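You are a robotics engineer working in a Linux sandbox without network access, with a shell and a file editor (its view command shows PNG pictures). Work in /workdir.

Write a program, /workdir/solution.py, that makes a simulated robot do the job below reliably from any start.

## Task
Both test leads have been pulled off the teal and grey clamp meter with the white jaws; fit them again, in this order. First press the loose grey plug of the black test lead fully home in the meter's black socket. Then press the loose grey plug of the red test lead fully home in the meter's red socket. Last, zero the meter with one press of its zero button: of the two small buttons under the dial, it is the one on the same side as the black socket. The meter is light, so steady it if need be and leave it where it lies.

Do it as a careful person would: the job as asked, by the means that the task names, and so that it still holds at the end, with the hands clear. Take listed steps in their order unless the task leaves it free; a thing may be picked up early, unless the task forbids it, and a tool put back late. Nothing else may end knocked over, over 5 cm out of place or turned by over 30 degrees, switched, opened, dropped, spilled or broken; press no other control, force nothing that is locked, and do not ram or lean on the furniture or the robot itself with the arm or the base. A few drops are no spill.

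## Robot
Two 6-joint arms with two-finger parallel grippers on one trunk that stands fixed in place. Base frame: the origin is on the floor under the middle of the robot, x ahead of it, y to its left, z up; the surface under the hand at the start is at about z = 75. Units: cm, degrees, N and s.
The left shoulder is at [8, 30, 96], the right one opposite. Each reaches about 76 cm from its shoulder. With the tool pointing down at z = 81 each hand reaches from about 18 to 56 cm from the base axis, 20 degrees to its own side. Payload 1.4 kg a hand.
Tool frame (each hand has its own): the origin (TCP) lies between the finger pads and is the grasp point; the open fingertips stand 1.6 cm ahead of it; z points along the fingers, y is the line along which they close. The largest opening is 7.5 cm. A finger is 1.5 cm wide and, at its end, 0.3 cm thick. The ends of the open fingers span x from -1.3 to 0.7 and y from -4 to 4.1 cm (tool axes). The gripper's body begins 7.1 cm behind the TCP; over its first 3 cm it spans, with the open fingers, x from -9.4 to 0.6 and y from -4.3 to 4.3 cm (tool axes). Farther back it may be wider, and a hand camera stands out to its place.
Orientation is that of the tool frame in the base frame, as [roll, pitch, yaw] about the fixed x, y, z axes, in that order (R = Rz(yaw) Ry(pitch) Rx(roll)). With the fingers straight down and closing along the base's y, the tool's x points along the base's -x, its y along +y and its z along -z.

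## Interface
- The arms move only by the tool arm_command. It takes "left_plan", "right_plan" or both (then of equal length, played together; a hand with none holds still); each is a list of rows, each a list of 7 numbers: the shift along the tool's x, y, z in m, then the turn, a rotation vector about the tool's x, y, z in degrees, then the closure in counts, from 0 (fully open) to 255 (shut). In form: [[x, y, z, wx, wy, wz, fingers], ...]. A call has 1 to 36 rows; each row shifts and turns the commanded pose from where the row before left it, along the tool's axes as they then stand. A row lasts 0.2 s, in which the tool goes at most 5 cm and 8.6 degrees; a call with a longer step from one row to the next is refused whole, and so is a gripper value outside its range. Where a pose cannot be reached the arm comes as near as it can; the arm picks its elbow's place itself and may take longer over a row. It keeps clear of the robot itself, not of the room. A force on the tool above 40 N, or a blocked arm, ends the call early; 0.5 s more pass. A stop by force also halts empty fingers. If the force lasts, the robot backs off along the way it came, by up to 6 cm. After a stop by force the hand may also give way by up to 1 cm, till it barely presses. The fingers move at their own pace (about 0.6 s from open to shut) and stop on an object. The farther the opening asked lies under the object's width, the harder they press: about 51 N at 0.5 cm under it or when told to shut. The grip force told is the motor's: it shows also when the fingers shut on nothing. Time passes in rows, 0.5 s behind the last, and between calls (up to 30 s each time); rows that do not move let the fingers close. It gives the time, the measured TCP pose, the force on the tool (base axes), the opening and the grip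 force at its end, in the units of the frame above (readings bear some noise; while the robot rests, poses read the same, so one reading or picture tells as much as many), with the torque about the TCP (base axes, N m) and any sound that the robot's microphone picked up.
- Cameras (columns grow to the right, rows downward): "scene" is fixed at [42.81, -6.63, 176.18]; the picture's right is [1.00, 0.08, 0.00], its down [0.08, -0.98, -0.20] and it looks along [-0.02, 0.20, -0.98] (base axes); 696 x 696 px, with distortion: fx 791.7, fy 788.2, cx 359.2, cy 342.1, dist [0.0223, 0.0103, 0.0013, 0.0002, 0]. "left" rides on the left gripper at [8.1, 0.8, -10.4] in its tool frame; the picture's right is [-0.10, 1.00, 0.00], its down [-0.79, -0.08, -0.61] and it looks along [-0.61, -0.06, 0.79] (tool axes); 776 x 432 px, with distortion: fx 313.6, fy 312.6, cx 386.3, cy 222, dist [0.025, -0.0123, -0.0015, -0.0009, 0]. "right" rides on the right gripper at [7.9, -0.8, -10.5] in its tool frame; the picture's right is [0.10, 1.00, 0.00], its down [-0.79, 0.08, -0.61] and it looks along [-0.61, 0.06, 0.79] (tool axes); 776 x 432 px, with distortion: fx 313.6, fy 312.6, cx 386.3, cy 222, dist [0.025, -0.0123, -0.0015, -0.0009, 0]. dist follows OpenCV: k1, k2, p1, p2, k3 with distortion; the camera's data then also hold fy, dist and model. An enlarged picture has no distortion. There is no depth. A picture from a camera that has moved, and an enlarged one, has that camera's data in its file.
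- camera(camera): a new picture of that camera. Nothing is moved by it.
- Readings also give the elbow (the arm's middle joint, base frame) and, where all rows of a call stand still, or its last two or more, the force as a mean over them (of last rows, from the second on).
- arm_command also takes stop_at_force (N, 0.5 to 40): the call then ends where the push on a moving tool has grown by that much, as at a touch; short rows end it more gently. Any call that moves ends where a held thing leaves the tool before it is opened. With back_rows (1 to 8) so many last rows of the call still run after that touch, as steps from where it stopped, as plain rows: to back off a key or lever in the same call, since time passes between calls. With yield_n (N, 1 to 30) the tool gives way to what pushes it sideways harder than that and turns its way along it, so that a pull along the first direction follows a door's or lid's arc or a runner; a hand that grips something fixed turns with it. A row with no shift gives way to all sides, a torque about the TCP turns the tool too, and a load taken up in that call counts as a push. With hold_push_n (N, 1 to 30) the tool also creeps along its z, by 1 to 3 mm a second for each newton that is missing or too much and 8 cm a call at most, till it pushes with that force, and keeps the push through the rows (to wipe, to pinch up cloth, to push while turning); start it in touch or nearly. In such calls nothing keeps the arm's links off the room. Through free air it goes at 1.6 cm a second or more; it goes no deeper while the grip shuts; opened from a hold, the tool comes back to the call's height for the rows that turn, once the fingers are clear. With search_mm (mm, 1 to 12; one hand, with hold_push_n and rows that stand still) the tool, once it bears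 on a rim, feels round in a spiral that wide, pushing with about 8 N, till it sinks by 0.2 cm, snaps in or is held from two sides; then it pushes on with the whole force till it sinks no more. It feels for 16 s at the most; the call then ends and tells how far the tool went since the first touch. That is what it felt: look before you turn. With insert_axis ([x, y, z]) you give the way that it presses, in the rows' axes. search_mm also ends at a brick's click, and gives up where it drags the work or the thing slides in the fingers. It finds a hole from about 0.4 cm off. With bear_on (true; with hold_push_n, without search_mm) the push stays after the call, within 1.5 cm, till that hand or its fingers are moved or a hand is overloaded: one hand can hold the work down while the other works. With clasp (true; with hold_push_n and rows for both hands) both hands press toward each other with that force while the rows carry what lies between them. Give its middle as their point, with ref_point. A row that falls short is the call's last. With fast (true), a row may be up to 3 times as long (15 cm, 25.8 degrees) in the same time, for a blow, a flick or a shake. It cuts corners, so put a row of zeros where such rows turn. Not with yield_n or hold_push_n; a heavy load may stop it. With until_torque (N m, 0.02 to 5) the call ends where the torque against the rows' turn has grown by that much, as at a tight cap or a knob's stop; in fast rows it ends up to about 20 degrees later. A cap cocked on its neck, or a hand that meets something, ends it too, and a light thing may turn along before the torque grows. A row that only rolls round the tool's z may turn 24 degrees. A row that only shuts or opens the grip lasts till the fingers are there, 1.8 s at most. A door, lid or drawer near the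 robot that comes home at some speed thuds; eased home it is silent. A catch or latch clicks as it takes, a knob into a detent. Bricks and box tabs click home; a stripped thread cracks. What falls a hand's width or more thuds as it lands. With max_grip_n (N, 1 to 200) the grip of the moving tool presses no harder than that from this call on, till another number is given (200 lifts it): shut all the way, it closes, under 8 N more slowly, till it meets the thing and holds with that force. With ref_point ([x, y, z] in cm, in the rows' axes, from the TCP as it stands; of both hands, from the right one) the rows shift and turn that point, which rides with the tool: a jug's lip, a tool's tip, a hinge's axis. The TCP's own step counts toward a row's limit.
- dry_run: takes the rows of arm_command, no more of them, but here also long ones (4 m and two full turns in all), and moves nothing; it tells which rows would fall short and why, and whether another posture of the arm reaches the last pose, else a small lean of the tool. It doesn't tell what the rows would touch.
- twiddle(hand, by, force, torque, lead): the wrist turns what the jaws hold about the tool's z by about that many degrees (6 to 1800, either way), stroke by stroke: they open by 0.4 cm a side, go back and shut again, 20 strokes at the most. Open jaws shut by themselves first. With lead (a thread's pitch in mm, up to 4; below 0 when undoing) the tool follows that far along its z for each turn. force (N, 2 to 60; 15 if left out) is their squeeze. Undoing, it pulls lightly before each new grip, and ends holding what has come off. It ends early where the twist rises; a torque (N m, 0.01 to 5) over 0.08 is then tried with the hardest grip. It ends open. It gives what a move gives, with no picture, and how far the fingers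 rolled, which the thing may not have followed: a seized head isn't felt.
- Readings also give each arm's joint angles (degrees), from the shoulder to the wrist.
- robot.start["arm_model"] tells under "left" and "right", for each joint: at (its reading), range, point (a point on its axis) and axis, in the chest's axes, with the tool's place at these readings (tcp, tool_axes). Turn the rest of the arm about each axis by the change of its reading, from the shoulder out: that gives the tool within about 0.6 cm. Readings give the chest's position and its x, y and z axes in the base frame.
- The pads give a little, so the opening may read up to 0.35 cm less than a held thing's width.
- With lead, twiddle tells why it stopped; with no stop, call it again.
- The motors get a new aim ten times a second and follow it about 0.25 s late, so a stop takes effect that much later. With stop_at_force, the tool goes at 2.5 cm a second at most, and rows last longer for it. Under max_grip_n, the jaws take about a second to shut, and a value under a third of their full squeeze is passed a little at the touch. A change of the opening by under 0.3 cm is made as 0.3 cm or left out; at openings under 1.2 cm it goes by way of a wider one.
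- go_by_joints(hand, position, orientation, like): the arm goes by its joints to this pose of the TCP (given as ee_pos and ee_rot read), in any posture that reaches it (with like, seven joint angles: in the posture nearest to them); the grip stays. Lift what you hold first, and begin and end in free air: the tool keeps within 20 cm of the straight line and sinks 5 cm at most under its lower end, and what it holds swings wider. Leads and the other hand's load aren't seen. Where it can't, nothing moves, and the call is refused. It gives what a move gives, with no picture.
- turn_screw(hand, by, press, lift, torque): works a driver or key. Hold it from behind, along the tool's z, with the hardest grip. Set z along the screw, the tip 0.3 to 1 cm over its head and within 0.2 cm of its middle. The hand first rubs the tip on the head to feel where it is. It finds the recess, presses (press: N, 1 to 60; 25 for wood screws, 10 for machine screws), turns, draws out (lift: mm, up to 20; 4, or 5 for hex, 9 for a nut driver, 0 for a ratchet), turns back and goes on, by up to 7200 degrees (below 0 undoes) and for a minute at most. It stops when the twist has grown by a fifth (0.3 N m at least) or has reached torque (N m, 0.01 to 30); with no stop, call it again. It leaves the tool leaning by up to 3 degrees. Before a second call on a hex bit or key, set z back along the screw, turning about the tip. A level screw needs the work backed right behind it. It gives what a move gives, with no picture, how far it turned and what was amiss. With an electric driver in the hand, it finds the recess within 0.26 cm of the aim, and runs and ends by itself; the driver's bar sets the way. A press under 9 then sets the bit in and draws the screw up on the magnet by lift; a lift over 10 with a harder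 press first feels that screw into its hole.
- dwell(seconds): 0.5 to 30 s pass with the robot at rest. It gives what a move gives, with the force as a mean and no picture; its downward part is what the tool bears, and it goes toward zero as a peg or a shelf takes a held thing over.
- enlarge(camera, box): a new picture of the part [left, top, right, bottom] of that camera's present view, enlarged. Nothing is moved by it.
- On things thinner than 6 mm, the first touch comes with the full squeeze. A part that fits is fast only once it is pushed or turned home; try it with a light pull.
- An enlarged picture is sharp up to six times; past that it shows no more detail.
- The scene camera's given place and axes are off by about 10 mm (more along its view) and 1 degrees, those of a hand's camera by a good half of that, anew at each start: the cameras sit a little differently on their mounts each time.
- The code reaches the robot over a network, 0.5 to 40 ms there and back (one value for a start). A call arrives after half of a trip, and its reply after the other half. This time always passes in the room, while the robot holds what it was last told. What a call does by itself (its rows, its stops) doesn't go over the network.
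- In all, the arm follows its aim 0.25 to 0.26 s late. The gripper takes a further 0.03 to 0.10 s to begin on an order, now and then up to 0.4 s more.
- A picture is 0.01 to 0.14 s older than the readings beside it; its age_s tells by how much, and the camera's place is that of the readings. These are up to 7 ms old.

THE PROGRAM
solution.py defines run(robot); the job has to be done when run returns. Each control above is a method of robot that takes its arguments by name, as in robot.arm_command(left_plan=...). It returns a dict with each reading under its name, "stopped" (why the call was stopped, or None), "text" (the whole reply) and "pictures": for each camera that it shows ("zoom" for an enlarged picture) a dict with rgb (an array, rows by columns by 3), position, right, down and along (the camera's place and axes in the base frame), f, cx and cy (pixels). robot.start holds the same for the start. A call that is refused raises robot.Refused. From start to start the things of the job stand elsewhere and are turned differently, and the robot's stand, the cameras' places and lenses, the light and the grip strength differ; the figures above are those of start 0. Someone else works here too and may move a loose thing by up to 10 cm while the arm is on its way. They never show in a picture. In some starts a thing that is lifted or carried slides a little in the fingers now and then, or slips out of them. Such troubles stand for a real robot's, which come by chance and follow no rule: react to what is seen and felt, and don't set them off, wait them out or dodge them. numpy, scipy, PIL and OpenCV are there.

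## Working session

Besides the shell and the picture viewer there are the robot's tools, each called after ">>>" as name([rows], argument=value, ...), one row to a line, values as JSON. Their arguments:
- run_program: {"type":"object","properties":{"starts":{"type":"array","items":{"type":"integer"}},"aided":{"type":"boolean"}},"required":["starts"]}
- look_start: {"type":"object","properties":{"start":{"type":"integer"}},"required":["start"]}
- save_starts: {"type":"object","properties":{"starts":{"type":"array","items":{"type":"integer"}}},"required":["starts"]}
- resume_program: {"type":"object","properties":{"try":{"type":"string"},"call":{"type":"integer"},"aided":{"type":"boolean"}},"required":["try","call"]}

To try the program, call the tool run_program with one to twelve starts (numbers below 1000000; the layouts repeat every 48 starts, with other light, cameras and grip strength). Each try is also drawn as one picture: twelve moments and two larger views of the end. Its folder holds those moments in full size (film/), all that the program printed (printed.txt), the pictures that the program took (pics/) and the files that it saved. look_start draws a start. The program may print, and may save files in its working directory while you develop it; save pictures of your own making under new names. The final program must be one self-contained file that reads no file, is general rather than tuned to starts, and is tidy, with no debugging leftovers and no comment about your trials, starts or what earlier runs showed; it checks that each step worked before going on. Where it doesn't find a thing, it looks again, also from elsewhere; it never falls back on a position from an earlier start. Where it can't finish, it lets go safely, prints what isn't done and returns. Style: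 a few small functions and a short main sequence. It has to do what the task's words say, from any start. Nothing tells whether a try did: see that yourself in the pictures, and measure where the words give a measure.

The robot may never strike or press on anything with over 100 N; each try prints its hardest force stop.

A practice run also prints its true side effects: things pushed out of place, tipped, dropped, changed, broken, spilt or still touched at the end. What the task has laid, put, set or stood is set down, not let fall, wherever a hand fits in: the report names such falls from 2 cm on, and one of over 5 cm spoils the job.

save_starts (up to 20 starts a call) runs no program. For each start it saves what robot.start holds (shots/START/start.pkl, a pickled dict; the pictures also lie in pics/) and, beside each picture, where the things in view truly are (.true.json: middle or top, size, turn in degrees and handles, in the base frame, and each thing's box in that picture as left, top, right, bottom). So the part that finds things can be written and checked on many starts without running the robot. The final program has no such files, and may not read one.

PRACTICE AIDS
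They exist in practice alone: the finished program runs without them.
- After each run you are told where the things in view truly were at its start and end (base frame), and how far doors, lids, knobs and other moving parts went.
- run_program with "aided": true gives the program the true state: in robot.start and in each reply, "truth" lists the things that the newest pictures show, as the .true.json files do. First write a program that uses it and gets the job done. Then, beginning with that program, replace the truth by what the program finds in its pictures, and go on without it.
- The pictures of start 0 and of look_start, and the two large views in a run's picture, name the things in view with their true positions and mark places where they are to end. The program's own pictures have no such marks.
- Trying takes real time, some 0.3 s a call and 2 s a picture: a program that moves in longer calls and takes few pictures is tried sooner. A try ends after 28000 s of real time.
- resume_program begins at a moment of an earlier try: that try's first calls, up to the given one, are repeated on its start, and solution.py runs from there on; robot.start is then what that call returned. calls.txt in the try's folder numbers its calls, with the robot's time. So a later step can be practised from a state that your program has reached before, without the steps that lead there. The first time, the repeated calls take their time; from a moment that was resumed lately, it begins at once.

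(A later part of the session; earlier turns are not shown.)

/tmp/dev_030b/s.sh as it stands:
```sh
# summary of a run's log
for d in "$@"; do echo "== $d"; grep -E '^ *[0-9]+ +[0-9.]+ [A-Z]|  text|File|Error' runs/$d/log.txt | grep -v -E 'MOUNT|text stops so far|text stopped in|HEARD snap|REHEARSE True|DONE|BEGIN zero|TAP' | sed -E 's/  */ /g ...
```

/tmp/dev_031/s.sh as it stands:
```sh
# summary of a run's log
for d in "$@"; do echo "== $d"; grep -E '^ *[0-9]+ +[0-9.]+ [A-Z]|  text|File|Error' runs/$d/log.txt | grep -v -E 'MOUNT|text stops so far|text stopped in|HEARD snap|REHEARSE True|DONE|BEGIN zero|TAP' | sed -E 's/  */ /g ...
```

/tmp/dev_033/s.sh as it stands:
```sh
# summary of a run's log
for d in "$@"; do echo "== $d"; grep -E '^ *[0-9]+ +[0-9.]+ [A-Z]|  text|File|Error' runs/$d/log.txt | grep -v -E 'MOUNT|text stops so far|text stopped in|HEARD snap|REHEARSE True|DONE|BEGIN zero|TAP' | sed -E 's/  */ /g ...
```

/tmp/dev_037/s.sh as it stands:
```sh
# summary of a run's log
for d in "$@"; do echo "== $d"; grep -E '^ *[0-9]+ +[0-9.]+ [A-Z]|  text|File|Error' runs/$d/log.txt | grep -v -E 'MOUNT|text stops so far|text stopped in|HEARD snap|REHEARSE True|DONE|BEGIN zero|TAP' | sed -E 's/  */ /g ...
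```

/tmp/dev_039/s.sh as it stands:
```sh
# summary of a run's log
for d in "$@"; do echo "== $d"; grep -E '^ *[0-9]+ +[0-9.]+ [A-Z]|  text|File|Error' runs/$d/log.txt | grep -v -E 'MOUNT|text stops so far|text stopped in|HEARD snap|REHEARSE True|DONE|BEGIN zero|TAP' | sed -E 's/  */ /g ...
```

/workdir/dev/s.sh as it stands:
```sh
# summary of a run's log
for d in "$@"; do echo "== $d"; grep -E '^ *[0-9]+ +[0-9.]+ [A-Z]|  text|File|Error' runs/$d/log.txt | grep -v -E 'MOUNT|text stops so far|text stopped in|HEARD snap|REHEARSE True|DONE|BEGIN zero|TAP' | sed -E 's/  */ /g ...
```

>>> run_program(starts=[288,289,290,291,292,293,294,295,296,297,298,299])

```text
start 288: the program ran to its end; ended at 534 s after 359 calls; force stops 0; side effects: none; picture: runs/040_start288/film.png
truly, at the start (base frame, cm): black meter plug middle [39.6, 15.1, 76.4], turned 6.0 degrees; clamp meter middle [64.2, -0.9, 76.9], turned -93.0 degrees; red meter plug middle [40.0, 8.5, 75.6], turned 89.0 degrees; meter zero button middle [57.8, 0.6, 78.6], slid to -0.0 (shut 0.0, open 0.1); needle post six middle [39.5, -35.5, 78.7], turned to 0.0 degrees (shut 0.0, open 25.0); probe needle four middle [42.2, -35.4, 78.9], slid to 0.0 (shut 0.0, open 1.2); needle post seven middle [38.1, -35.4, 78.7], turned to 0.0 degrees (shut 0.0, open 25.0); needle point three middle [44.6, -33.0, 78.8], turned to 0.2 degrees (shut 0.0, open -6.0); needle post five middle [40.9, -35.5, 78.7], turned to 0.0 degrees (shut 0.0, open 25.0); circuit board middle [43.6, -26.6, 78.6], turned 177.0 degrees; needle post four middle [42.4, -35.7, 78.7], turned to 0.0 degrees (shut 0.0, open 25.0); probe station middle [42.8, -30.5, 76.4], turned 176.0 degrees; needle point two middle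 [45.9, -33.2, 78.8], turned to 0.2 degrees (shut 0.0, open -6.0); board holder middle [43.6, -26.6, 77.9], turned 177.0 degrees; needle post three middle [43.9, -35.8, 78.7], turned to 0.0 degrees (shut 0.0, open 25.0); needle point one middle [46.9, -33.2, 78.8], turned to 0.2 degrees (shut 0.0, open -6.0)
truly, at the end (base frame, cm): black meter plug middle [54.8, 2.2, 80.1], turned 51.0 degrees; clamp meter middle [64.2, -0.8, 76.9], turned -93.0 degrees; red meter plug middle [53.4, -3.0, 79.8], turned -89.0 degrees; meter zero button middle [57.8, 0.7, 78.6], slid to -0.0 (shut 0.0, open 0.1); probe needle seven middle [36.8, -39.1, 78.9], slid to 0.0 (shut 0.0, open 1.2); probe needle six middle [38.3, -39.5, 79.0], slid to 0.0 (shut 0.0, open 1.2); probe needle five middle [39.2, -39.4, 78.9], slid to 0.0 (shut 0.0, open 1.2); red test lead middle [35.2, -52.5, 75.9]; needle post seven middle [38.1, -35.4, 78.7], turned to 0.0 degrees (shut 0.0, open 25.0); probe needle three middle [42.0, -40.6, 79.0], slid to 0.0 (shut 0.0, open 0.4); needle post six middle [39.5, -35.5, 78.7], turned to 0.0 degrees (shut 0.0, open 25.0); test lead clip middle [43.6, -41.4, 79.7], turned 176.0 degrees; needle post five middle [40.9, -35.5, 78.7], turned to 0.0 degrees (shut 0.0, open 25.0); probe needle two middle [43.8, -40.6, 79.0], slid to 0.0 (shut 0.0, open 0.4); crocodile clip lever middle [41.7, -44.0, 75.7], turned to -0.0 degrees (shut 0.0, open 20.0); probe needle four middle [42.2, -35.4, 78.9], slid to 0.0 (shut 0.0, open 1.2)
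truly, parts that move: meter zero button slides from 0 (shut) to 1 (open) mm: -0 at the start, -0 to 0.6 on the way, -0 at the end; needle post six turns from 0 (shut) to 25 (open) degrees: 0 at the start, 0 to 0 on the way, 0 at the end; probe needle four slides from 0 (shut) to 12 (open) mm: 0 at the start, 0 to 0 on the way, 0 at the end; needle post seven turns from 0 (shut) to 25 (open) degrees: 0 at the start, 0 to 0 on the way, 0 at the end; needle point three turns from 0 (shut) to -6 (open) degrees: 0.2 at the start, 0.2 to 0.2 on the way, 0.2 at the end; needle post five turns from 0 (shut) to 25 (open) degrees: 0 at the start, 0 to 0 on the way, 0 at the end; needle post four turns from 0 (shut) to 25 (open) degrees: 0 at the start, 0 to 0 on the way, 0 at the end; needle point two turns from 0 (shut) to -6 (open) degrees: 0.2 at the start, 0.2 to 0.2 on the way, 0.2 at the end

start 289: the program ran to its end; ended at 207 s after 140 calls; force stops 0; side effects: none; picture: runs/040_start289/film.png
truly, at the start (base frame, cm): black meter plug middle [33.5, 15.9, 75.8], turned -154.0 degrees; clamp meter middle [49.9, 15.8, 76.5], turned 17.0 degrees; red meter plug middle [42.0, -6.5, 75.6], turned -112.0 degrees; meter zero button middle [50.7, 9.3, 78.1], slid to -0.0 (shut 0.0, open 0.1); needle point three middle [44.6, -33.0, 78.8], turned to 0.2 degrees (shut 0.0, open -6.0); probe needle four middle [42.2, -35.4, 78.9], slid to 0.0 (shut 0.0, open 1.2); needle post six middle [39.5, -35.5, 78.7], turned to 0.0 degrees (shut 0.0, open 25.0); needle post five middle [40.9, -35.5, 78.7], turned to 0.0 degrees (shut 0.0, open 25.0); needle post seven middle [38.1, -35.4, 78.7], turned to 0.0 degrees (shut 0.0, open 25.0); circuit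 board middle [43.6, -26.6, 78.6], turned 177.0 degrees; needle post four middle [42.4, -35.7, 78.7], turned to 0.0 degrees (shut 0.0, open 25.0); probe station middle [42.8, -30.5, 76.4], turned 176.0 degrees; board holder middle [43.6, -26.6, 77.9], turned 177.0 degrees; needle point two middle [45.9, -33.2, 78.8], turned to 0.2 degrees (shut 0.0, open -6.0); needle post three middle [43.9, -35.8, 78.7], turned to 0.0 degrees (shut 0.0, open 25.0); needle point one middle [46.9, -33.2, 78.8], turned to 0.2 degrees (shut 0.0, open -6.0)
truly, at the end (base frame, cm): black meter plug middle [52.0, 4.7, 79.7], turned -104.0 degrees; clamp meter middle [49.9, 15.8, 76.5], turned 17.0 degrees; red meter plug middle [54.6, 5.0, 79.0], turned -39.0 degrees; meter zero button middle [50.7, 9.3, 78.1], slid to -0.0 (shut 0.0, open 0.1); probe needle seven middle [36.8, -39.1, 78.9], slid to 0.0 (shut 0.0, open 1.2); probe needle six middle [38.3, -39.5, 79.0], slid to 0.0 (shut 0.0, open 1.2); probe needle five middle [39.2, -39.4, 78.9], slid to 0.0 (shut 0.0, open 1.2); needle post seven middle [38.1, -35.4, 78.7], turned to 0.0 degrees (shut 0.0, open 25.0); red test lead middle [35.2, -52.5, 75.9]; needle post six middle [39.5, -35.5, 78.7], turned to 0.0 degrees (shut 0.0, open 25.0); probe needle three middle [42.0, -40.6, 79.0], slid to 0.0 (shut 0.0, open 0.4); needle post five middle [40.9, -35.5, 78.7], turned to 0.0 degrees (shut 0.0, open 25.0); test lead clip middle [43.6, -41.4, 79.7], turned 176.0 degrees; probe needle two middle [43.8, -40.6, 79.0], slid to 0.0 (shut 0.0, open 0.4); probe needle four middle [42.2, -35.4, 78.9], slid to 0.0 (shut 0.0, open 1.2); needle post four middle [42.4, -35.7, 78.7], turned to 0.0 degrees (shut 0.0, open 25.0)
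truly, parts that move: meter zero button slides from 0 (shut) to 1 (open) mm: -0 at the start, -0 to 0.7 on the way, -0 at the end; needle point three turns from 0 (shut) to -6 (open) degrees: 0.2 at the start, 0.2 to 0.2 on the way, 0.2 at the end; probe needle four slides from 0 (shut) to 12 (open) mm: 0 at the start, 0 to 0 on the way, 0 at the end; needle post six turns from 0 (shut) to 25 (open) degrees: 0 at the start, 0 to 0 on the way, 0 at the end; needle post five turns from 0 (shut) to 25 (open) degrees: 0 at the start, 0 to 0 on the way, 0 at the end; needle post seven turns from 0 (shut) to 25 (open) degrees: 0 at the start, 0 to 0 on the way, 0 at the end; needle post four turns from 0 (shut) to 25 (open) degrees: 0 at the start, 0 to 0 on the way, 0 at the end; needle point two turns from 0 (shut) to -6 (open) degrees: 0.2 at the start, 0.2 to 0.2 on the way, 0.2 at the end

start 290: the program ran to its end; ended at 250 s after 156 calls; force stops 0; side effects: none; picture: runs/040_start290/film.png
truly, at the start (base frame, cm): black meter plug middle [39.1, -2.8, 76.0], turned 10.0 degrees; clamp meter middle [55.7, -4.1, 76.7], turned -120.0 degrees; red meter plug middle [29.9, -10.5, 75.8], turned -127.0 degrees; meter zero button middle [50.7, 0.1, 78.4], slid to -0.0 (shut 0.0, open 0.1); circuit board middle [38.6, -31.6, 78.6], turned 177.0 degrees; board holder middle [38.6, -31.6, 77.9], turned 177.0 degrees; red hook-up wire middle [41.8, -23.6, 78.3]; needle point three middle [39.6, -38.0, 78.8], turned to 0.2 degrees (shut 0.0, open -6.0); needle point two middle [40.9, -38.2, 78.8], turned to 0.2 degrees (shut 0.0, open -6.0); black hook-up wire middle [42.0, -23.6, 78.0]; blue hook-up wire middle [41.3, -23.4, 78.1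]; needle point one middle [41.9, -38.2, 78.8], turned to 0.2 degrees (shut 0.0, open -6.0); probe station middle [37.8, -35.5, 76.4], turned 176.0 degrees; orange hook-up wire middle [42.5, -23.8, 77.7]; teal hook-up wire middle [42.8, -23.9, 77.4]; channel one scope probe middle [47.8, -36.4, 78.6], turned 176.0 degrees
truly, at the end (base frame, cm): black meter plug middle [47.4, 3.9, 79.7], turned 57.0 degrees; clamp meter middle [54.5, -4.2, 76.5], turned -127.0 degrees; red meter plug middle [44.3, -0.2, 79.0], turned -119.0 degrees; meter zero button middle [50.0, 0.5, 78.1], slid to -0.0 (shut 0.0, open 0.1); probe needle seven middle [31.8, -44.1, 78.9], slid to 0.0 (shut 0.0, open 1.2); probe needle six middle [33.3, -44.5, 79.0], slid to 0.0 (shut 0.0, open 1.2); probe needle five middle [34.2, -44.4, 78.9], slid to 0.0 (shut 0.0, open 1.2); needle post seven middle [33.1, -40.4, 78.7], turned to 0.0 degrees (shut 0.0, open 25.0); needle post six middle [34.5, -40.5, 78.7], turned to 0.0 degrees (shut 0.0, open 25.0); needle post five middle [35.9, -40.5, 78.7], turned to 0.0 degrees (shut 0.0, open 25.0); probe needle three middle [37.0, -45.6, 79.0], slid to 0.0 (shut 0.0, open 0.4); probe needle four middle [37.2, -40.4, 78.9], slid to 0.0 (shut 0.0, open 1.2); test lead clip middle [38.6, -46.4, 79.7], turned 176.0 degrees; needle post four middle [37.4, -40.7, 78.7], turned to 0.0 degrees (shut 0.0, open 25.0); probe needle two middle [38.8, -45.6, 79.0], slid to 0.0 (shut 0.0, open 0.4); needle post three middle [38.9, -40.8, 78.7], turned to 0.0 degrees (shut 0.0, open 25.0)
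truly, parts that move: meter zero button slides from 0 (shut) to 1 (open) mm: -0 at the start, -0 to 0.8 on the way, -0 at the end; needle point three turns from 0 (shut) to -6 (open) degrees: 0.2 at the start, 0.2 to 0.2 on the way, 0.2 at the end; needle point two turns from 0 (shut) to -6 (open) degrees: 0.2 at the start, 0.2 to 0.2 on the way, 0.2 at the end; needle point one turns from 0 (shut) to -6 (open) degrees: 0.2 at the start, 0.2 to 0.2 on the way, 0.2 at the end; ribbon cable turns from 0 (shut) to 80 (open) degrees: -0 at the start, -0 to -0 on the way, -0 at the end; ribbon cable turns from 0 (shut) to 80 (open) degrees: -0.1 at the start, -0.1 to -0.1 on the way, -0.1 at the end; ribbon cable turns from 0 (shut) to 80 (open) degrees: 0.2 at the start, 0.2 to 0.2 on the way, 0.2 at the end; probe needle seven slides from 0 (shut) to 12 (open) mm: 0 at the start, 0 to 0 on the way, 0 at the end

start 291: the program ran to its end; ended at 265 s after 149 calls; force stops 0; side effects: none; picture: runs/040_start291/film.png
truly, at the start (base frame, cm): black meter plug middle [34.3, 19.6, 75.9], turned -141.0 degrees; clamp meter middle [61.1, -5.0, 76.7], turned -102.0 degrees; red meter plug middle [35.2, -4.0, 75.6], turned 13.0 degrees; meter zero button middle [55.0, -2.6, 78.4], slid to -0.0 (shut 0.0, open 0.1); circuit board middle [38.6, -31.6, 78.6], turned 177.0 degrees; board holder middle [38.6, -31.6, 77.9], turned 177.0 degrees; red hook-up wire middle [41.8, -23.6, 78.3]; black hook-up wire middle [42.0, -23.6, 78.0]; blue hook-up wire middle [41.3, -23.4, 78.1]; needle point three middle [39.6, -38.0, 78.8], turned to 0.2 degrees (shut 0.0, open -6.0); needle point two middle [40.9, -38.2, 78.8], turned to 0.2 degrees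 (shut 0.0, open -6.0); orange hook-up wire middle [42.5, -23.8, 77.7]; needle point one middle [41.9, -38.2, 78.8], turned to 0.2 degrees (shut 0.0, open -6.0); probe station middle [37.8, -35.5, 76.4], turned 176.0 degrees; teal hook-up wire middle [42.8, -23.9, 77.4]; channel one scope probe middle [47.8, -36.4, 78.6], turned 176.0 degrees
truly, at the end (base frame, cm): black meter plug middle [53.0, -5.5, 80.0], turned -49.0 degrees; clamp meter middle [61.6, -5.9, 76.7], turned -90.0 degrees; red meter plug middle [52.5, -8.7, 79.4], turned -38.0 degrees; meter zero button middle [55.2, -4.8, 78.4], slid to -0.0 (shut 0.0, open 0.1); probe needle seven middle [31.8, -44.1, 78.9], slid to 0.0 (shut 0.0, open 1.2); probe needle six middle [33.3, -44.5, 79.0], slid to 0.0 (shut 0.0, open 1.2); probe needle five middle [34.2, -44.4, 78.9], slid to 0.0 (shut 0.0, open 1.2); needle post seven middle [33.1, -40.4, 78.7], turned to 0.0 degrees (shut 0.0, open 25.0); needle post six middle [34.5, -40.5, 78.7], turned to 0.0 degrees (shut 0.0, open 25.0); needle post five middle [35.9, -40.5, 78.7], turned to 0.0 degrees (shut 0.0, open 25.0); probe needle three middle [37.0, -45.6, 79.0], slid to 0.0 (shut 0.0, open 0.4); probe needle four middle [37.2, -40.4, 78.9], slid to 0.0 (shut 0.0, open 1.2); test lead clip middle [38.6, -46.4, 79.7], turned 176.0 degrees; needle post four middle [37.4, -40.7, 78.7], turned to 0.0 degrees (shut 0.0, open 25.0); probe needle two middle [38.8, -45.6, 79.0], slid to 0.0 (shut 0.0, open 0.4); needle post three middle [38.9, -40.8, 78.7], turned to 0.0 degrees (shut 0.0, open 25.0)
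truly, parts that move: meter zero button slides from 0 (shut) to 1 (open) mm: -0 at the start, -0 to 0.6 on the way, -0 at the end; needle point three turns from 0 (shut) to -6 (open) degrees: 0.2 at the start, 0.2 to 0.2 on the way, 0.2 at the end; needle point two turns from 0 (shut) to -6 (open) degrees: 0.2 at the start, 0.2 to 0.2 on the way, 0.2 at the end; needle point one turns from 0 (shut) to -6 (open) degrees: 0.2 at the start, 0.2 to 0.2 on the way, 0.2 at the end; ribbon cable turns from 0 (shut) to 80 (open) degrees: -0 at the start, -0 to -0 on the way, 0 at the end; ribbon cable turns from 0 (shut) to 80 (open) degrees: -0.1 at the start, -0.1 to -0.1 on the way, -0.1 at the end; ribbon cable turns from 0 (shut) to 80 (open) degrees: 0.2 at the start, 0.2 to 0.2 on the way, 0.2 at the end; probe needle seven slides from 0 (shut) to 12 (open) mm: 0 at the start, 0 to 0 on the way, 0 at the end

start 292: the program ran to its end; ended at 944 s after 325 calls; force stops 0; side effects: meter red plug on the floor; picture: runs/040_start292/film.png
truly, at the start (base frame, cm): black meter plug middle [34.4, 10.6, 76.4], turned -157.0 degrees; clamp meter middle [57.5, 0.9, 76.5], turned -96.0 degrees; red meter plug middle [31.0, -2.1, 75.6], turned 41.0 degrees; meter zero button middle [51.2, 2.6, 78.1], slid to -0.0 (shut 0.0, open 0.1); needle post six middle [39.5, -35.5, 78.7], turned to 0.0 degrees (shut 0.0, open 25.0); needle post seven middle [38.1, -35.4, 78.7], turned to 0.0 degrees (shut 0.0, open 25.0); probe needle four middle [42.2, -35.4, 78.9], slid to 0.0 (shut 0.0, open 1.2); needle point three middle [44.6, -33.0, 78.8], turned to 0.2 degrees (shut 0.0, open -6.0); needle post five middle [40.9, -35.5, 78.7], turned to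 0.0 degrees (shut 0.0, open 25.0); circuit board middle [43.6, -26.6, 78.6], turned 177.0 degrees; needle post four middle [42.4, -35.7, 78.7], turned to 0.0 degrees (shut 0.0, open 25.0); probe station middle [42.8, -30.5, 76.4], turned 176.0 degrees; board holder middle [43.6, -26.6, 77.9], turned 177.0 degrees; needle point two middle [45.9, -33.2, 78.8], turned to 0.2 degrees (shut 0.0, open -6.0); needle post three middle [43.9, -35.8, 78.7], turned to 0.0 degrees (shut 0.0, open 25.0); needle point one middle [46.9, -33.2, 78.8], turned to 0.2 degrees (shut 0.0, open -6.0)
truly, at the end (base frame, cm): black meter plug middle [46.4, 3.4, 79.7], turned 137.0 degrees; clamp meter middle [57.5, 0.9, 76.5], turned -96.0 degrees; red meter plug middle [19.4, -1.2, 5.3], turned -81.0 degrees; meter zero button middle [51.2, 2.6, 78.1], slid to -0.0 (shut 0.0, open 0.1); probe needle seven middle [36.8, -39.1, 78.9], slid to 0.0 (shut 0.0, open 1.2); probe needle six middle [38.3, -39.5, 79.0], slid to 0.0 (shut 0.0, open 1.2); probe needle five middle [39.2, -39.4, 78.9], slid to 0.0 (shut 0.0, open 1.2); red test lead middle [35.2, -52.5, 75.9]; needle post seven middle [38.1, -35.4, 78.7], turned to 0.0 degrees (shut 0.0, open 25.0); probe needle three middle [42.0, -40.6, 79.0], slid to 0.0 (shut 0.0, open 0.4); needle post six middle [39.5, -35.5, 78.7], turned to 0.0 degrees (shut 0.0, open 25.0); test lead clip middle [43.6, -41.4, 79.7], turned 176.0 degrees; needle post five middle [40.9, -35.5, 78.7], turned to 0.0 degrees (shut 0.0, open 25.0); probe needle two middle [43.8, -40.6, 79.0], slid to 0.0 (shut 0.0, open 0.4); crocodile clip lever middle [41.7, -44.0, 75.7], turned to -0.0 degrees (shut 0.0, open 20.0); probe needle four middle [42.2, -35.4,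 78.9], slid to 0.0 (shut 0.0, open 1.2)
truly, parts that move: meter zero button slides from 0 (shut) to 1 (open) mm: -0 at the start, -0 to -0 on the way, -0 at the end; needle post six turns from 0 (shut) to 25 (open) degrees: 0 at the start, 0 to 0 on the way, 0 at the end; needle post seven turns from 0 (shut) to 25 (open) degrees: 0 at the start, 0 to 0 on the way, 0 at the end; probe needle four slides from 0 (shut) to 12 (open) mm: 0 at the start, 0 to 0 on the way, 0 at the end; needle point three turns from 0 (shut) to -6 (open) degrees: 0.2 at the start, 0.2 to 0.2 on the way, 0.2 at the end; needle post five turns from 0 (shut) to 25 (open) degrees: 0 at the start, 0 to 0 on the way, 0 at the end; needle post four turns from 0 (shut) to 25 (open) degrees: 0 at the start, 0 to 0 on the way, 0 at the end; needle point two turns from 0 (shut) to -6 (open) degrees: 0.2 at the start, 0.2 to 0.2 on the way, 0.2 at the end

start 293: the program ran to its end; ended at 266 s after 160 calls; force stops 0; side effects: none; picture: runs/040_start293/film.png
truly, at the start (base frame, cm): black meter plug middle [51.2, 16.4, 76.4], turned 159.0 degrees; clamp meter middle [70.1, 0.7, 76.8], turned -65.0 degrees; red meter plug middle [32.7, -2.7, 75.7], turned -162.0 degrees; meter zero button middle [63.8, -0.9, 78.5], slid to -0.0 (shut 0.0, open 0.1); needle post six middle [39.5, -35.5, 78.7], turned to 0.0 degrees (shut 0.0, open 25.0); probe needle four middle [42.2, -35.4, 78.9], slid to 0.0 (shut 0.0, open 1.2); needle post seven middle [38.1, -35.4, 78.7], turned to 0.0 degrees (shut 0.0, open 25.0); needle post five middle [40.9, -35.5, 78.7], turned to 0.0 degrees (shut 0.0, open 25.0); needle point three middle [44.6, -33.0, 78.8], turned to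 0.2 degrees (shut 0.0, open -6.0); needle post four middle [42.4, -35.7, 78.7], turned to 0.0 degrees (shut 0.0, open 25.0); circuit board middle [43.6, -26.6, 78.6], turned 177.0 degrees; needle point two middle [45.9, -33.2, 78.8], turned to 0.2 degrees (shut 0.0, open -6.0); probe station middle [42.8, -30.5, 76.4], turned 176.0 degrees; needle post three middle [43.9, -35.8, 78.7], turned to 0.0 degrees (shut 0.0, open 25.0); board holder middle [43.6, -26.6, 77.9], turned 177.0 degrees; needle point one middle [46.9, -33.2, 78.8], turned to 0.2 degrees (shut 0.0, open -6.0)
truly, at the end (base frame, cm): black meter plug middle [59.4, -1.5, 80.0], turned 127.0 degrees; clamp meter middle [70.1, 0.9, 76.8], turned -65.0 degrees; red meter plug middle [60.0, -5.2, 79.6], turned -121.0 degrees; meter zero button middle [63.8, -0.7, 78.5], slid to -0.0 (shut 0.0, open 0.1); probe needle seven middle [36.8, -39.1, 78.9], slid to 0.0 (shut 0.0, open 1.2); probe needle six middle [38.3, -39.5, 79.0], slid to 0.0 (shut 0.0, open 1.2); probe needle five middle [39.2, -39.4, 78.9], slid to 0.0 (shut 0.0, open 1.2); needle post seven middle [38.1, -35.4, 78.7], turned to 0.0 degrees (shut 0.0, open 25.0); red test lead middle [35.2, -52.5, 75.9]; needle post six middle [39.5, -35.5, 78.7], turned to 0.0 degrees (shut 0.0, open 25.0); probe needle three middle [42.0, -40.6, 79.0], slid to 0.0 (shut 0.0, open 0.4); test lead clip middle [43.6, -41.4, 79.7], turned 176.0 degrees; needle post five middle [40.9, -35.5, 78.7], turned to 0.0 degrees (shut 0.0, open 25.0); probe needle two middle [43.8, -40.6, 79.0], slid to 0.0 (shut 0.0, open 0.4); probe needle four middle [42.2, -35.4, 78.9], slid to 0.0 (shut 0.0, open 1.2); crocodile clip lever middle [41.7, -44.0, 75.7], turned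 to -0.0 degrees (shut 0.0, open 20.0)
truly, parts that move: meter zero button slides from 0 (shut) to 1 (open) mm: -0 at the start, -0 to 0.5 on the way, -0 at the end; needle post six turns from 0 (shut) to 25 (open) degrees: 0 at the start, 0 to 0 on the way, 0 at the end; probe needle four slides from 0 (shut) to 12 (open) mm: 0 at the start, 0 to 0 on the way, 0 at the end; needle post seven turns from 0 (shut) to 25 (open) degrees: 0 at the start, 0 to 0 on the way, 0 at the end; needle post five turns from 0 (shut) to 25 (open) degrees: 0 at the start, 0 to 0 on the way, 0 at the end; needle point three turns from 0 (shut) to -6 (open) degrees: 0.2 at the start, 0.2 to 0.2 on the way, 0.2 at the end; needle post four turns from 0 (shut) to 25 (open) degrees: 0 at the start, 0 to 0 on the way, 0 at the end; needle point two turns from 0 (shut) to -6 (open) degrees: 0.2 at the start, 0.2 to 0.2 on the way, 0.2 at the end

start 294: the program ran to its end; ended at 223 s after 154 calls; force stops 0; side effects: none; picture: runs/040_start294/film.png
truly, at the start (base frame, cm): black meter plug middle [30.1, 21.7, 76.4], turned -76.0 degrees; clamp meter middle [56.9, 0.2, 76.6], turned -105.0 degrees; red meter plug middle [28.3, 1.5, 75.8], turned -118.0 degrees; meter zero button middle [50.9, 2.9, 78.4], slid to -0.0 (shut 0.0, open 0.1); needle point three middle [39.6, -33.0, 78.8], turned to 0.2 degrees (shut 0.0, open -6.0); needle point two middle [40.9, -33.2, 78.8], turned to 0.2 degrees (shut 0.0, open -6.0); needle point one middle [41.9, -33.2, 78.8], turned to 0.2 degrees (shut 0.0, open -6.0); circuit board middle [38.6, -26.6, 78.6], turned 177.0 degrees; probe needle four middle [37.2, -35.4, 78.9], slid to 0.0 (shut 0.0, open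 1.2); needle post three middle [38.9, -35.8, 78.7], turned to 0.0 degrees (shut 0.0, open 25.0); board holder middle [38.6, -26.6, 77.9], turned 177.0 degrees; needle post two middle [40.4, -36.0, 78.7], turned to 0.1 degrees (shut 0.0, open 25.0); needle post four middle [37.4, -35.7, 78.7], turned to 0.0 degrees (shut 0.0, open 25.0); probe station middle [37.8, -30.5, 76.4], turned 176.0 degrees; needle post one middle [41.8, -36.2, 78.7], turned to 0.0 degrees (shut 0.0, open 9.0); needle post five middle [35.9, -35.5, 78.7], turned to 0.0 degrees (shut 0.0, open 25.0)
truly, at the end (base frame, cm): black meter plug middle [47.8, 4.9, 79.7], turned 50.0 degrees; clamp meter middle [56.8, 0.1, 76.5], turned -105.0 degrees; red meter plug middle [46.6, -0.3, 79.0], turned -71.0 degrees; meter zero button middle [50.8, 2.8, 78.1], slid to -0.0 (shut 0.0, open 0.1); probe needle seven middle [31.8, -39.1, 78.9], slid to 0.0 (shut 0.0, open 1.2); probe needle six middle [33.3, -39.5, 79.0], slid to 0.0 (shut 0.0, open 1.2); probe needle five middle [34.2, -39.4, 78.9], slid to 0.0 (shut 0.0, open 1.2); probe needle three middle [37.0, -40.6, 79.0], slid to 0.0 (shut 0.0, open 0.4); needle post seven middle [33.1, -35.4, 78.7], turned to 0.0 degrees (shut 0.0, open 25.0); test lead clip middle [38.6, -41.4, 79.7], turned 176.0 degrees; needle post six middle [34.5, -35.5, 78.7], turned to 0.0 degrees (shut 0.0, open 25.0); red test lead middle [30.2, -52.5, 75.9]; probe needle two middle [38.8, -40.6, 79.0], slid to 0.0 (shut 0.0, open 0.4); needle post five middle [35.9, -35.5, 78.7], turned to 0.0 degrees (shut 0.0, open 25.0); probe needle four middle [37.2, -35.4, 78.9], slid to 0.0 (shut 0.0, open 1.2); needle post four middle [37.4, -35.7, 78.7], turned to 0.0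 degrees (shut 0.0, open 25.0)
truly, parts that move: meter zero button slides from 0 (shut) to 1 (open) mm: -0 at the start, -0 to 1 on the way, -0 at the end; needle point three turns from 0 (shut) to -6 (open) degrees: 0.2 at the start, 0.2 to 0.2 on the way, 0.2 at the end; needle point two turns from 0 (shut) to -6 (open) degrees: 0.2 at the start, 0.2 to 0.2 on the way, 0.2 at the end; needle point one turns from 0 (shut) to -6 (open) degrees: 0.2 at the start, 0.2 to 0.2 on the way, 0.2 at the end; probe needle four slides from 0 (shut) to 12 (open) mm: 0 at the start, 0 to 0 on the way, 0 at the end; needle post three turns from 0 (shut) to 25 (open) degrees: 0 at the start, 0 to 0 on the way, 0 at the end; needle post two turns from 0 (shut) to 25 (open) degrees: 0.1 at the start, 0.1 to 0.1 on the way, 0.1 at the end; needle post four turns from 0 (shut) to 25 (open) degrees: 0 at the start, 0 to 0 on the way, 0 at the end

start 295: the program ran to its end; ended at 289 s after 182 calls; force stops 0; side effects: none; picture: runs/040_start295/film.png
truly, at the start (base frame, cm): black meter plug middle [38.4, -0.1, 76.4], turned -151.0 degrees; clamp meter middle [52.0, -8.5, 78.7], turned -172.0 degrees; red meter plug middle [29.9, -8.3, 75.5], turned 96.0 degrees; meter zero button middle [52.1, -1.7, 79.1], slid to -0.0 (shut 0.0, open 0.1); needle post six middle [39.5, -35.5, 78.7], turned to 0.0 degrees (shut 0.0, open 25.0); probe needle four middle [42.2, -35.4, 78.9], slid to 0.0 (shut 0.0, open 1.2); needle post seven middle [38.1, -35.4, 78.7], turned to 0.0 degrees (shut 0.0, open 25.0); needle post five middle [40.9, -35.5, 78.7], turned to 0.0 degrees (shut 0.0, open 25.0); needle point three middle [44.6, -33.0, 78.8], turned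 to 0.2 degrees (shut 0.0, open -6.0); needle post four middle [42.4, -35.7, 78.7], turned to 0.0 degrees (shut 0.0, open 25.0); circuit board middle [43.6, -26.6, 78.6], turned 177.0 degrees; needle point two middle [45.9, -33.2, 78.8], turned to 0.2 degrees (shut 0.0, open -6.0); probe station middle [42.8, -30.5, 76.4], turned 176.0 degrees; needle post three middle [43.9, -35.8, 78.7], turned to 0.0 degrees (shut 0.0, open 25.0); board holder middle [43.6, -26.6, 77.9], turned 177.0 degrees; needle point one middle [46.9, -33.2, 78.8], turned to 0.2 degrees (shut 0.0, open -6.0)
truly, at the end (base frame, cm): black meter plug middle [51.2, 3.5, 79.7], turned 73.0 degrees; clamp meter middle [51.9, -8.2, 78.6], turned -172.0 degrees; red meter plug middle [47.4, 1.5, 79.3], turned -144.0 degrees; meter zero button middle [52.0, -1.5, 79.1], slid to -0.0 (shut 0.0, open 0.1); probe needle seven middle [36.8, -39.1, 78.9], slid to 0.0 (shut 0.0, open 1.2); probe needle six middle [38.3, -39.5, 79.0], slid to 0.0 (shut 0.0, open 1.2); probe needle five middle [39.2, -39.4, 78.9], slid to 0.0 (shut 0.0, open 1.2); red test lead middle [35.2, -52.5, 75.9]; needle post seven middle [38.1, -35.4, 78.7], turned to 0.0 degrees (shut 0.0, open 25.0); probe needle three middle [42.0, -40.6, 79.0], slid to 0.0 (shut 0.0, open 0.4); needle post six middle [39.5, -35.5, 78.7], turned to 0.0 degrees (shut 0.0, open 25.0); test lead clip middle [43.6, -41.4, 79.7], turned 176.0 degrees; needle post five middle [40.9, -35.5, 78.7], turned to 0.0 degrees (shut 0.0, open 25.0); probe needle two middle [43.8, -40.6, 79.0], slid to 0.01 (shut 0.0, open 0.4); crocodile clip lever middle [41.7, -44.0, 75.7], turned to -0.0 degrees (shut 0.0, open 20.0); probe needle four middle [42.2,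 -35.4, 78.9], slid to 0.0 (shut 0.0, open 1.2)
truly, parts that move: meter zero button slides from 0 (shut) to 1 (open) mm: -0 at the start, -0 to 1 on the way, -0 at the end; needle post six turns from 0 (shut) to 25 (open) degrees: 0 at the start, 0 to 0 on the way, 0 at the end; probe needle four slides from 0 (shut) to 12 (open) mm: 0 at the start, 0 to 0 on the way, 0 at the end; needle post seven turns from 0 (shut) to 25 (open) degrees: 0 at the start, 0 to 0 on the way, 0 at the end; needle post five turns from 0 (shut) to 25 (open) degrees: 0 at the start, 0 to 0 on the way, 0 at the end; needle point three turns from 0 (shut) to -6 (open) degrees: 0.2 at the start, 0.2 to 0.2 on the way, 0.2 at the end; needle post four turns from 0 (shut) to 25 (open) degrees: 0 at the start, 0 to 0 on the way, 0 at the end; needle point two turns from 0 (shut) to -6 (open) degrees: 0.2 at the start, 0.2 to 0.2 on the way, 0.2 at the end

start 296: the program ran to its end; ended at 235 s after 163 calls; force stops 0; side effects: none; picture: runs/040_start296/film.png
truly, at the start (base frame, cm): black meter plug middle [39.7, -10.0, 76.4], turned -50.0 degrees; clamp meter middle [56.4, -10.2, 76.5], turned -114.0 degrees; red meter plug middle [31.6, -12.1, 75.8], turned -51.0 degrees; meter zero button middle [51.0, -6.5, 78.1], slid to -0.0 (shut 0.0, open 0.1); red hook-up wire middle [46.8, -28.6, 78.2]; blue hook-up wire middle [46.3, -28.4, 77.9]; circuit board middle [43.6, -36.6, 78.6], turned 177.0 degrees; black hook-up wire middle [47.0, -28.7, 78.0]; board holder middle [43.6, -36.6, 77.9], turned 177.0 degrees; red test probe middle [38.1, -28.0, 75.6], turned -87.0 degrees; black test probe middle [41.0, -26.7, 75.6], turned -85.0 degrees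; orange hook-up wire middle [47.5, -28.8, 77.7]; teal hook-up wire middle [47.8, -28.9, 77.4]; probe station middle [42.8, -40.5, 76.4], turned 176.0 degrees; needle point three middle [44.6, -43.0, 78.8], turned to 0.2 degrees (shut 0.0, open -6.0); ribbon cable middle [52.2, -27.6, 77.0], turned to 0.3 degrees (shut 0.0, open 80.0)
truly, at the end (base frame, cm): black meter plug middle [47.5, -3.8, 79.7], turned 77.0 degrees; clamp meter middle [56.4, -10.2, 76.5], turned -114.0 degrees; red meter plug middle [45.9, -8.7, 79.0], turned -93.0 degrees; meter zero button middle [51.0, -6.5, 78.1], slid to -0.0 (shut 0.0, open 0.1); probe needle seven middle [36.8, -49.1, 78.9], slid to 0.0 (shut 0.0, open 1.2); needle post seven middle [38.1, -45.4, 78.7], turned to 0.0 degrees (shut 0.0, open 25.0); probe needle six middle [38.3, -49.5, 79.0], slid to 0.0 (shut 0.0, open 1.2); probe needle five middle [39.2, -49.4, 78.9], slid to 0.0 (shut 0.0, open 1.2); needle post six middle [39.5, -45.5, 78.7], turned to 0.0 degrees (shut 0.0, open 25.0); needle post five middle [40.9, -45.5, 78.7], turned to 0.0 degrees (shut 0.0, open 25.0); probe needle four middle [42.2, -45.4, 78.9], slid to 0.0 (shut 0.0, open 1.2); probe needle three middle [42.0, -50.6, 79.0], slid to -0.0 (shut 0.0, open 0.4); needle post four middle [42.4, -45.7, 78.7], turned to 0.0 degrees (shut 0.0, open 25.0); test lead clip middle [43.6, -51.4, 79.7], turned 176.0 degrees; needle post three middle [43.9, -45.8, 78.7], turned to -0.0 degrees (shut 0.0, open 25.0); probe needle two middle [43.8, -50.6, 79.0], slid to 0.01 (shut 0.0, open 0.4)
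truly, parts that move: meter zero button slides from 0 (shut) to 1 (open) mm: -0 at the start, -0 to 0.9 on the way, -0 at the end; needle point three turns from 0 (shut) to -6 (open) degrees: 0.2 at the start, 0.2 to 0.2 on the way, 0.2 at the end; ribbon cable turns from 0 (shut) to 80 (open) degrees: 0.3 at the start, -7.9 to 0.3 on the way, -7.9 at the end; meter hold button slides from 0 (shut) to 1 (open) mm: -0 at the start, -0 to -0 on the way, -0 at the end; meter dial turns from 0 (shut) to 105 (open) degrees: 35 at the start, 35 to 35 on the way, 35 at the end; probe needle seven slides from 0 (shut) to 12 (open) mm: 0 at the start, 0 to 0 on the way, 0 at the end; needle post seven turns from 0 (shut) to 25 (open) degrees: 0 at the start, 0 to 0 on the way, 0 at the end; probe needle six slides from 0 (shut) to 12 (open) mm: 0 at the start, 0 to 0 on the way, 0 at the end

start 297: the program ran to its end; ended at 203 s after 134 calls; force stops 0; side effects: none; picture: runs/040_start297/film.png
truly, at the start (base frame, cm): black meter plug middle [49.1, -2.0, 76.3], turned 113.0 degrees; clamp meter middle [71.3, -4.8, 76.5], turned -77.0 degrees; red meter plug middle [37.8, -8.7, 75.7], turned -126.0 degrees; meter zero button middle [64.8, -5.2, 78.1], slid to -0.0 (shut 0.0, open 0.1); circuit board middle [48.6, -31.6, 78.6], turned 177.0 degrees; board holder middle [48.6, -31.6, 77.9], turned 177.0 degrees; needle post seven middle [43.1, -40.4, 78.7], turned to 0.0 degrees (shut 0.0, open 25.0); red test probe middle [43.1, -23.0, 75.6], turned -87.0 degrees; probe station middle [47.8, -35.5, 76.4], turned 176.0 degrees; needle post six middle [44.5, -40.5, 78.7], turned to 0.0 degrees (shut 0.0, open 25.0); needle post five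 middle [45.9, -40.5, 78.7], turned to 0.0 degrees (shut 0.0, open 25.0); probe needle four middle [47.2, -40.4, 78.9], slid to 0.0 (shut 0.0, open 1.2); needle point three middle [49.6, -38.0, 78.8], turned to 0.2 degrees (shut 0.0, open -6.0); black test probe middle [46.0, -21.7, 75.6], turned -85.0 degrees; needle post four middle [47.4, -40.7, 78.7], turned to 0.0 degrees (shut 0.0, open 25.0); needle point two middle [50.9, -38.2, 78.8], turned to 0.2 degrees (shut 0.0, open -6.0)
truly, at the end (base frame, cm): black meter plug middle [60.1, -5.9, 79.7], turned 162.0 degrees; clamp meter middle [71.4, -4.7, 76.5], turned -78.0 degrees; red meter plug middle [60.3, -8.7, 79.0], turned -128.0 degrees; meter zero button middle [64.9, -5.0, 78.1], slid to -0.0 (shut 0.0, open 0.1); probe needle seven middle [41.8, -44.1, 78.9], slid to 0.0 (shut 0.0, open 1.2); probe needle six middle [43.3, -44.5, 79.0], slid to 0.0 (shut 0.0, open 1.2); needle post seven middle [43.1, -40.4, 78.7], turned to 0.0 degrees (shut 0.0, open 25.0); probe needle five middle [44.2, -44.4, 78.9], slid to 0.0 (shut 0.0, open 1.2); needle post six middle [44.5, -40.5, 78.7], turned to 0.0 degrees (shut 0.0, open 25.0); needle post five middle [45.9, -40.5, 78.7], turned to 0.0 degrees (shut 0.0, open 25.0); red test lead middle [40.2, -57.5, 75.9]; probe needle three middle [47.0, -45.6, 79.0], slid to 0.0 (shut 0.0, open 0.4); probe needle four middle [47.2, -40.4, 78.9], slid to 0.0 (shut 0.0, open 1.2); needle post four middle [47.4, -40.7, 78.7], turned to 0.0 degrees (shut 0.0, open 25.0); test lead clip middle [48.6, -46.4, 79.7], turned 176.0 degrees; crocodile clip lever middle [46.7, -49.0, 75.7], turned to -0.0 degrees (shut 0.0, open 20.0)
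truly, parts that move: meter zero button slides from 0 (shut) to 1 (open) mm: -0 at the start, -0 to 0.5 on the way, -0 at the end; needle post seven turns from 0 (shut) to 25 (open) degrees: 0 at the start, 0 to 0 on the way, 0 at the end; needle post six turns from 0 (shut) to 25 (open) degrees: 0 at the start, 0 to 0 on the way, 0 at the end; needle post five turns from 0 (shut) to 25 (open) degrees: 0 at the start, 0 to 0 on the way, 0 at the end; probe needle four slides from 0 (shut) to 12 (open) mm: 0 at the start, 0 to 0 on the way, 0 at the end; needle point three turns from 0 (shut) to -6 (open) degrees: 0.2 at the start, 0.2 to 0.2 on the way, 0.2 at the end; needle post four turns from 0 (shut) to 25 (open) degrees: 0 at the start, 0 to 0 on the way, 0 at the end; needle point two turns from 0 (shut) to -6 (open) degrees: 0.2 at the start, 0.2 to 0.2 on the way, 0.2 at the end

start 298: the program ran to its end; ended at 535 s after 229 calls; force stops 0; side effects: none; picture: runs/040_start298/film.png
truly, at the start (base frame, cm): black meter plug middle [43.4, 20.8, 76.3], turned 123.0 degrees; clamp meter middle [54.5, 1.4, 76.5], turned 90.0 degrees; red meter plug middle [38.3, 4.4, 75.6], turned 109.0 degrees; meter zero button middle [60.9, 0.3, 78.1], slid to -0.0 (shut 0.0, open 0.1); needle post six middle [39.5, -35.5, 78.7], turned to 0.0 degrees (shut 0.0, open 25.0); probe needle four middle [42.2, -35.4, 78.9], slid to 0.0 (shut 0.0, open 1.2); needle post seven middle [38.1, -35.4, 78.7], turned to 0.0 degrees (shut 0.0, open 25.0); needle post five middle [40.9, -35.5, 78.7], turned to 0.0 degrees (shut 0.0, open 25.0); needle point three middle [44.6, -33.0, 78.8], turned to 0.2 degrees (shut 0.0, open -6.0); needle post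 four middle [42.4, -35.7, 78.7], turned to 0.0 degrees (shut 0.0, open 25.0); circuit board middle [43.6, -26.6, 78.6], turned 177.0 degrees; needle point two middle [45.9, -33.2, 78.8], turned to 0.2 degrees (shut 0.0, open -6.0); probe station middle [42.8, -30.5, 76.4], turned 176.0 degrees; needle post three middle [43.9, -35.8, 78.7], turned to 0.0 degrees (shut 0.0, open 25.0); board holder middle [43.6, -26.6, 77.9], turned 177.0 degrees; needle point one middle [46.9, -33.2, 78.8], turned to 0.2 degrees (shut 0.0, open -6.0)
truly, at the end (base frame, cm): black meter plug middle [63.4, 0.9, 79.7], turned 129.0 degrees; clamp meter middle [54.7, 1.5, 76.5], turned 89.0 degrees; red meter plug middle [63.2, 3.5, 79.0], turned 171.0 degrees; meter zero button middle [61.1, 0.2, 78.1], slid to -0.0 (shut 0.0, open 0.1); probe needle seven middle [36.8, -39.1, 78.9], slid to 0.0 (shut 0.0, open 1.2); probe needle six middle [38.3, -39.5, 79.0], slid to 0.0 (shut 0.0, open 1.2); probe needle five middle [39.2, -39.4, 78.9], slid to 0.0 (shut 0.0, open 1.2); red test lead middle [35.2, -52.5, 75.9]; needle post seven middle [38.1, -35.4, 78.7], turned to 0.0 degrees (shut 0.0, open 25.0); needle post six middle [39.5, -35.5, 78.7], turned to 0.0 degrees (shut 0.0, open 25.0); probe needle three middle [42.0, -40.6, 79.0], slid to 0.0 (shut 0.0, open 0.4); test lead clip middle [43.6, -41.4, 79.7], turned 176.0 degrees; needle post five middle [40.9, -35.5, 78.7], turned to 0.0 degrees (shut 0.0, open 25.0); probe needle two middle [43.8, -40.6, 79.0], slid to 0.0 (shut 0.0, open 0.4); crocodile clip lever middle [41.7, -44.0, 75.7], turned to -0.0 degrees (shut 0.0, open 20.0); probe needle four middle [42.2, -35.4, 78.9], slid to 0.0 (shut 0.0, open 1.2)
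truly, parts that move: meter zero button slides from 0 (shut) to 1 (open) mm: -0 at the start, -0 to 1 on the way, -0 at the end; needle post six turns from 0 (shut) to 25 (open) degrees: 0 at the start, 0 to 0 on the way, 0 at the end; probe needle four slides from 0 (shut) to 12 (open) mm: 0 at the start, 0 to 0 on the way, 0 at the end; needle post seven turns from 0 (shut) to 25 (open) degrees: 0 at the start, 0 to 0 on the way, 0 at the end; needle post five turns from 0 (shut) to 25 (open) degrees: 0 at the start, 0 to 0 on the way, 0 at the end; needle point three turns from 0 (shut) to -6 (open) degrees: 0.2 at the start, 0.2 to 0.2 on the way, 0.2 at the end; needle post four turns from 0 (shut) to 25 (open) degrees: 0 at the start, 0 to 0 on the way, 0 at the end; needle point two turns from 0 (shut) to -6 (open) degrees: 0.2 at the start, 0.2 to 0.2 on the way, 0.2 at the end

start 299: the program ran to its end; ended at 206 s after 138 calls; force stops 0; side effects: none; picture: runs/040_start299/film.png
truly, at the start (base frame, cm): black meter plug middle [48.3, 21.1, 76.4], turned 5.0 degrees; clamp meter middle [67.3, -7.1, 76.8], turned -86.0 degrees; red meter plug middle [40.6, -1.1, 75.8], turned 169.0 degrees; meter zero button middle [60.8, -6.3, 78.3], slid to -0.0 (shut 0.0, open 0.1); circuit board middle [48.6, -31.6, 78.6], turned 177.0 degrees; board holder middle [48.6, -31.6, 77.9], turned 177.0 degrees; needle post seven middle [43.1, -40.4, 78.7], turned to 0.0 degrees (shut 0.0, open 25.0); red test probe middle [43.1, -23.0, 75.6], turned -87.0 degrees; probe station middle [47.8, -35.5, 76.4], turned 176.0 degrees; needle post six middle [44.5, -40.5, 78.7], turned to 0.0 degrees (shut 0.0, open 25.0); needle post five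 middle [45.9, -40.5, 78.7], turned to 0.0 degrees (shut 0.0, open 25.0); probe needle four middle [47.2, -40.4, 78.9], slid to 0.0 (shut 0.0, open 1.2); needle point three middle [49.6, -38.0, 78.8], turned to 0.2 degrees (shut 0.0, open -6.0); black test probe middle [46.0, -21.7, 75.6], turned -85.0 degrees; needle post four middle [47.4, -40.7, 78.7], turned to 0.0 degrees (shut 0.0, open 25.0); needle point two middle [50.9, -38.2, 78.8], turned to 0.2 degrees (shut 0.0, open -6.0)
truly, at the end (base frame, cm): black meter plug middle [57.8, -5.0, 79.7], turned 50.0 degrees; clamp meter middle [67.4, -7.0, 76.8], turned -86.0 degrees; red meter plug middle [55.8, -9.1, 79.4], turned -138.0 degrees; meter zero button middle [60.9, -6.2, 78.3], slid to -0.0 (shut 0.0, open 0.1); probe needle seven middle [41.8, -44.1, 78.9], slid to 0.0 (shut 0.0, open 1.2); probe needle six middle [43.3, -44.5, 79.0], slid to 0.0 (shut 0.0, open 1.2); needle post seven middle [43.1, -40.4, 78.7], turned to 0.0 degrees (shut 0.0, open 25.0); probe needle five middle [44.2, -44.4, 78.9], slid to 0.0 (shut 0.0, open 1.2); needle post six middle [44.5, -40.5, 78.7], turned to 0.0 degrees (shut 0.0, open 25.0); needle post five middle [45.9, -40.5, 78.7], turned to 0.0 degrees (shut 0.0, open 25.0); red test lead middle [40.2, -57.5, 75.9]; probe needle three middle [47.0, -45.6, 79.0], slid to 0.0 (shut 0.0, open 0.4); probe needle four middle [47.2, -40.4, 78.9], slid to 0.0 (shut 0.0, open 1.2); needle post four middle [47.4, -40.7, 78.7], turned to 0.0 degrees (shut 0.0, open 25.0); test lead clip middle [48.6, -46.4, 79.7], turned 176.0 degrees; crocodile clip lever middle [46.7, -49.0, 75.7], turned to -0.0 degrees (shut 0.0, open 20.0)
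truly, parts that move: meter zero button slides from 0 (shut) to 1 (open) mm: -0 at the start, -0 to 1 on the way, -0 at the end; needle post seven turns from 0 (shut) to 25 (open) degrees: 0 at the start, 0 to 0 on the way, 0 at the end; needle post six turns from 0 (shut) to 25 (open) degrees: 0 at the start, 0 to 0 on the way, 0 at the end; needle post five turns from 0 (shut) to 25 (open) degrees: 0 at the start, 0 to 0 on the way, 0 at the end; probe needle four slides from 0 (shut) to 12 (open) mm: 0 at the start, 0 to 0 on the way, 0 at the end; needle point three turns from 0 (shut) to -6 (open) degrees: 0.2 at the start, 0.2 to 0.2 on the way, 0.2 at the end; needle post four turns from 0 (shut) to 25 (open) degrees: 0 at the start, 0 to 0 on the way, 0 at the end; needle point two turns from 0 (shut) to -6 (open) degrees: 0.2 at the start, 0.2 to 0.2 on the way, 0.2 at the end
```

```bash
cd /workdir; for s in $(seq 288 299); do echo -n "$s:$(grep HEARD runs/040_start$s/log.txt | grep -o click | wc -l) "; done; echo; W=250 N=50 sh dev/s.sh 040_start288 040_start292 040_start298 | grep -v -E 'REHEARSE|SURVEY'; for s in 289 290 291 293 294 295 296 297 299; do grep -E 'PRINT|STOPPED' runs/040_start$s/log.txt | sed "s/^/$s /"; done
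```

```text
288:1 289:1 290:1 291:2 292:0 293:1 294:1 295:1 296:1 297:1 298:1 299:1 
== 040_start288

22 PLUG black [40.95 15.17 75. ] h30 ease 32 
26 GRASP right seat [38.9 13.84 74.91] h35 cost 6.4 flip 0 h35 t37 r-3 right 0 | 33 TAKEN 0.99 | 40 CARRY yaw 78 sl0 h78 t38 r0 | 50 PRESS 17 | 55 INSERT True
69 PLUG red [41.57 7.51 75.05] h59 ease 3 
71 GRASP left seat [39.77 5.37 76.04] h60 cost 19.0 flip 1 h-120 t40 r1 right 10 | 77 TAKEN 0.97
81 PRINT AGAIN: the plug has turned in the fingers. | 81 BEGIN lay_down
101 PLUG red [42.33 1.91 75.02] h73 ease -10 
103 GRASP left seat [40.34 -0.81 76.55] h72 cost 25.6 flip 1 h-107 t42 r8 right 0 | 111 TAKEN 0.97 | 118 CARRY yaw 180 sl4 h-13 t33 r-3 | 134 PRESS 17 | 156 PRESS 17 | 159 PRESS 22
173 PRINT Lifting the plug again: the plug has turned in the fingers. | 174 INSERT False | 178 CARRY yaw -174 sl4 h0 t35 r-5 | 194 PRESS 17 | 225 PRESS 17
244 PRINT Lifting the plug again: it does not snap home. | 245 INSERT False
245 PRINT AGAIN: the plug is not in yet. | 245 BEGIN lay_down
266 PLUG red [43.78 -3.58 75.14] h145 ease -36 
268 GRASP right seat [40.75 -4.59 75.09] h150 cost 13.2 flip 1 h-29 t33 r7 right 10 | 274 TAKEN 0.97 | 281 CARRY yaw -114 sl4 h68 t25 r-3 | 297 PRESS 17 | 300 PRESS 22 | 322 PRESS 17 | 327 INSERT True
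== 040_start292

22 PLUG black [36.29 10.42 75.03] h-133 ease -13 
24 GRASP left seat [35.29 12.42 74.97] h-134 cost 1.2 flip 1 h46 t19 r1 right 0 | 31 TAKEN 0.99 | 38 CARRY yaw 168 sl0 h-19 t15 r-1 | 42 HEARD thud | 48 PRESS 17 | 53 INSERT True
158 PRINT AGAIN: the red plug is not to be seen.
259 PRINT AGAIN: the red plug is not to be seen.
325 LATE
== 040_start298

22 PLUG black [42.91 20.01 75.04] h148 ease 28 
24 GRASP left seat [44.38 19.97 74.09] h147 cost 63.7 flip 1 h-33 t49 r-2 right 0 | 31 TAKEN 0.94 | 38 CARRY yaw -24 sl0 h-25 t45 r-2 | 55 PRESS 17 | 61 INSERT True
75 PLUG red [36.42 2.41 75.07] h86 ease 107 
77 GRASP right lay down [38.53 2.24 76.26] h89 cost 67.6 flip 0 h90 t11 r-0 right 0 | 85 TAKEN 0.97
88 PRINT AGAIN: the plug has to be put down and taken anew. | 88 BEGIN lay_down
109 PLUG red [39.13 15.49 75.11] h85 ease 99  CROSSED
119 PRINT AGAIN: the plug looks different from every side.
131 PLUG red [39.13 15.49 75.11] h85 ease 99  CROSSED
135 GRASP left seat [40.57 15.85 75.2 ] h85 cost 64.3 flip 1 h-96 t49 r-6 right 10 | 141 TAKEN 0.97 | 148 CARRY yaw -36 sl0 h-36 t38 r-0
149 text left hand out of reach, approached as far as the arm can: row 2 (row 2: the arm is stretched; short by 0.4 cm and 0.0 degrees)
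153 text left hand out of reach, approached as far as the arm can: row 1 (row 1: the arm is stretched; short by 0.8 cm and 0.0 degrees) | 192 PRESS 17
196 text left hand out of reach, approached as far as the arm can: row 4 (row 4: the arm is stretched; short by 1.1 cm and 0.0 degrees) | 197 INSERT True
```

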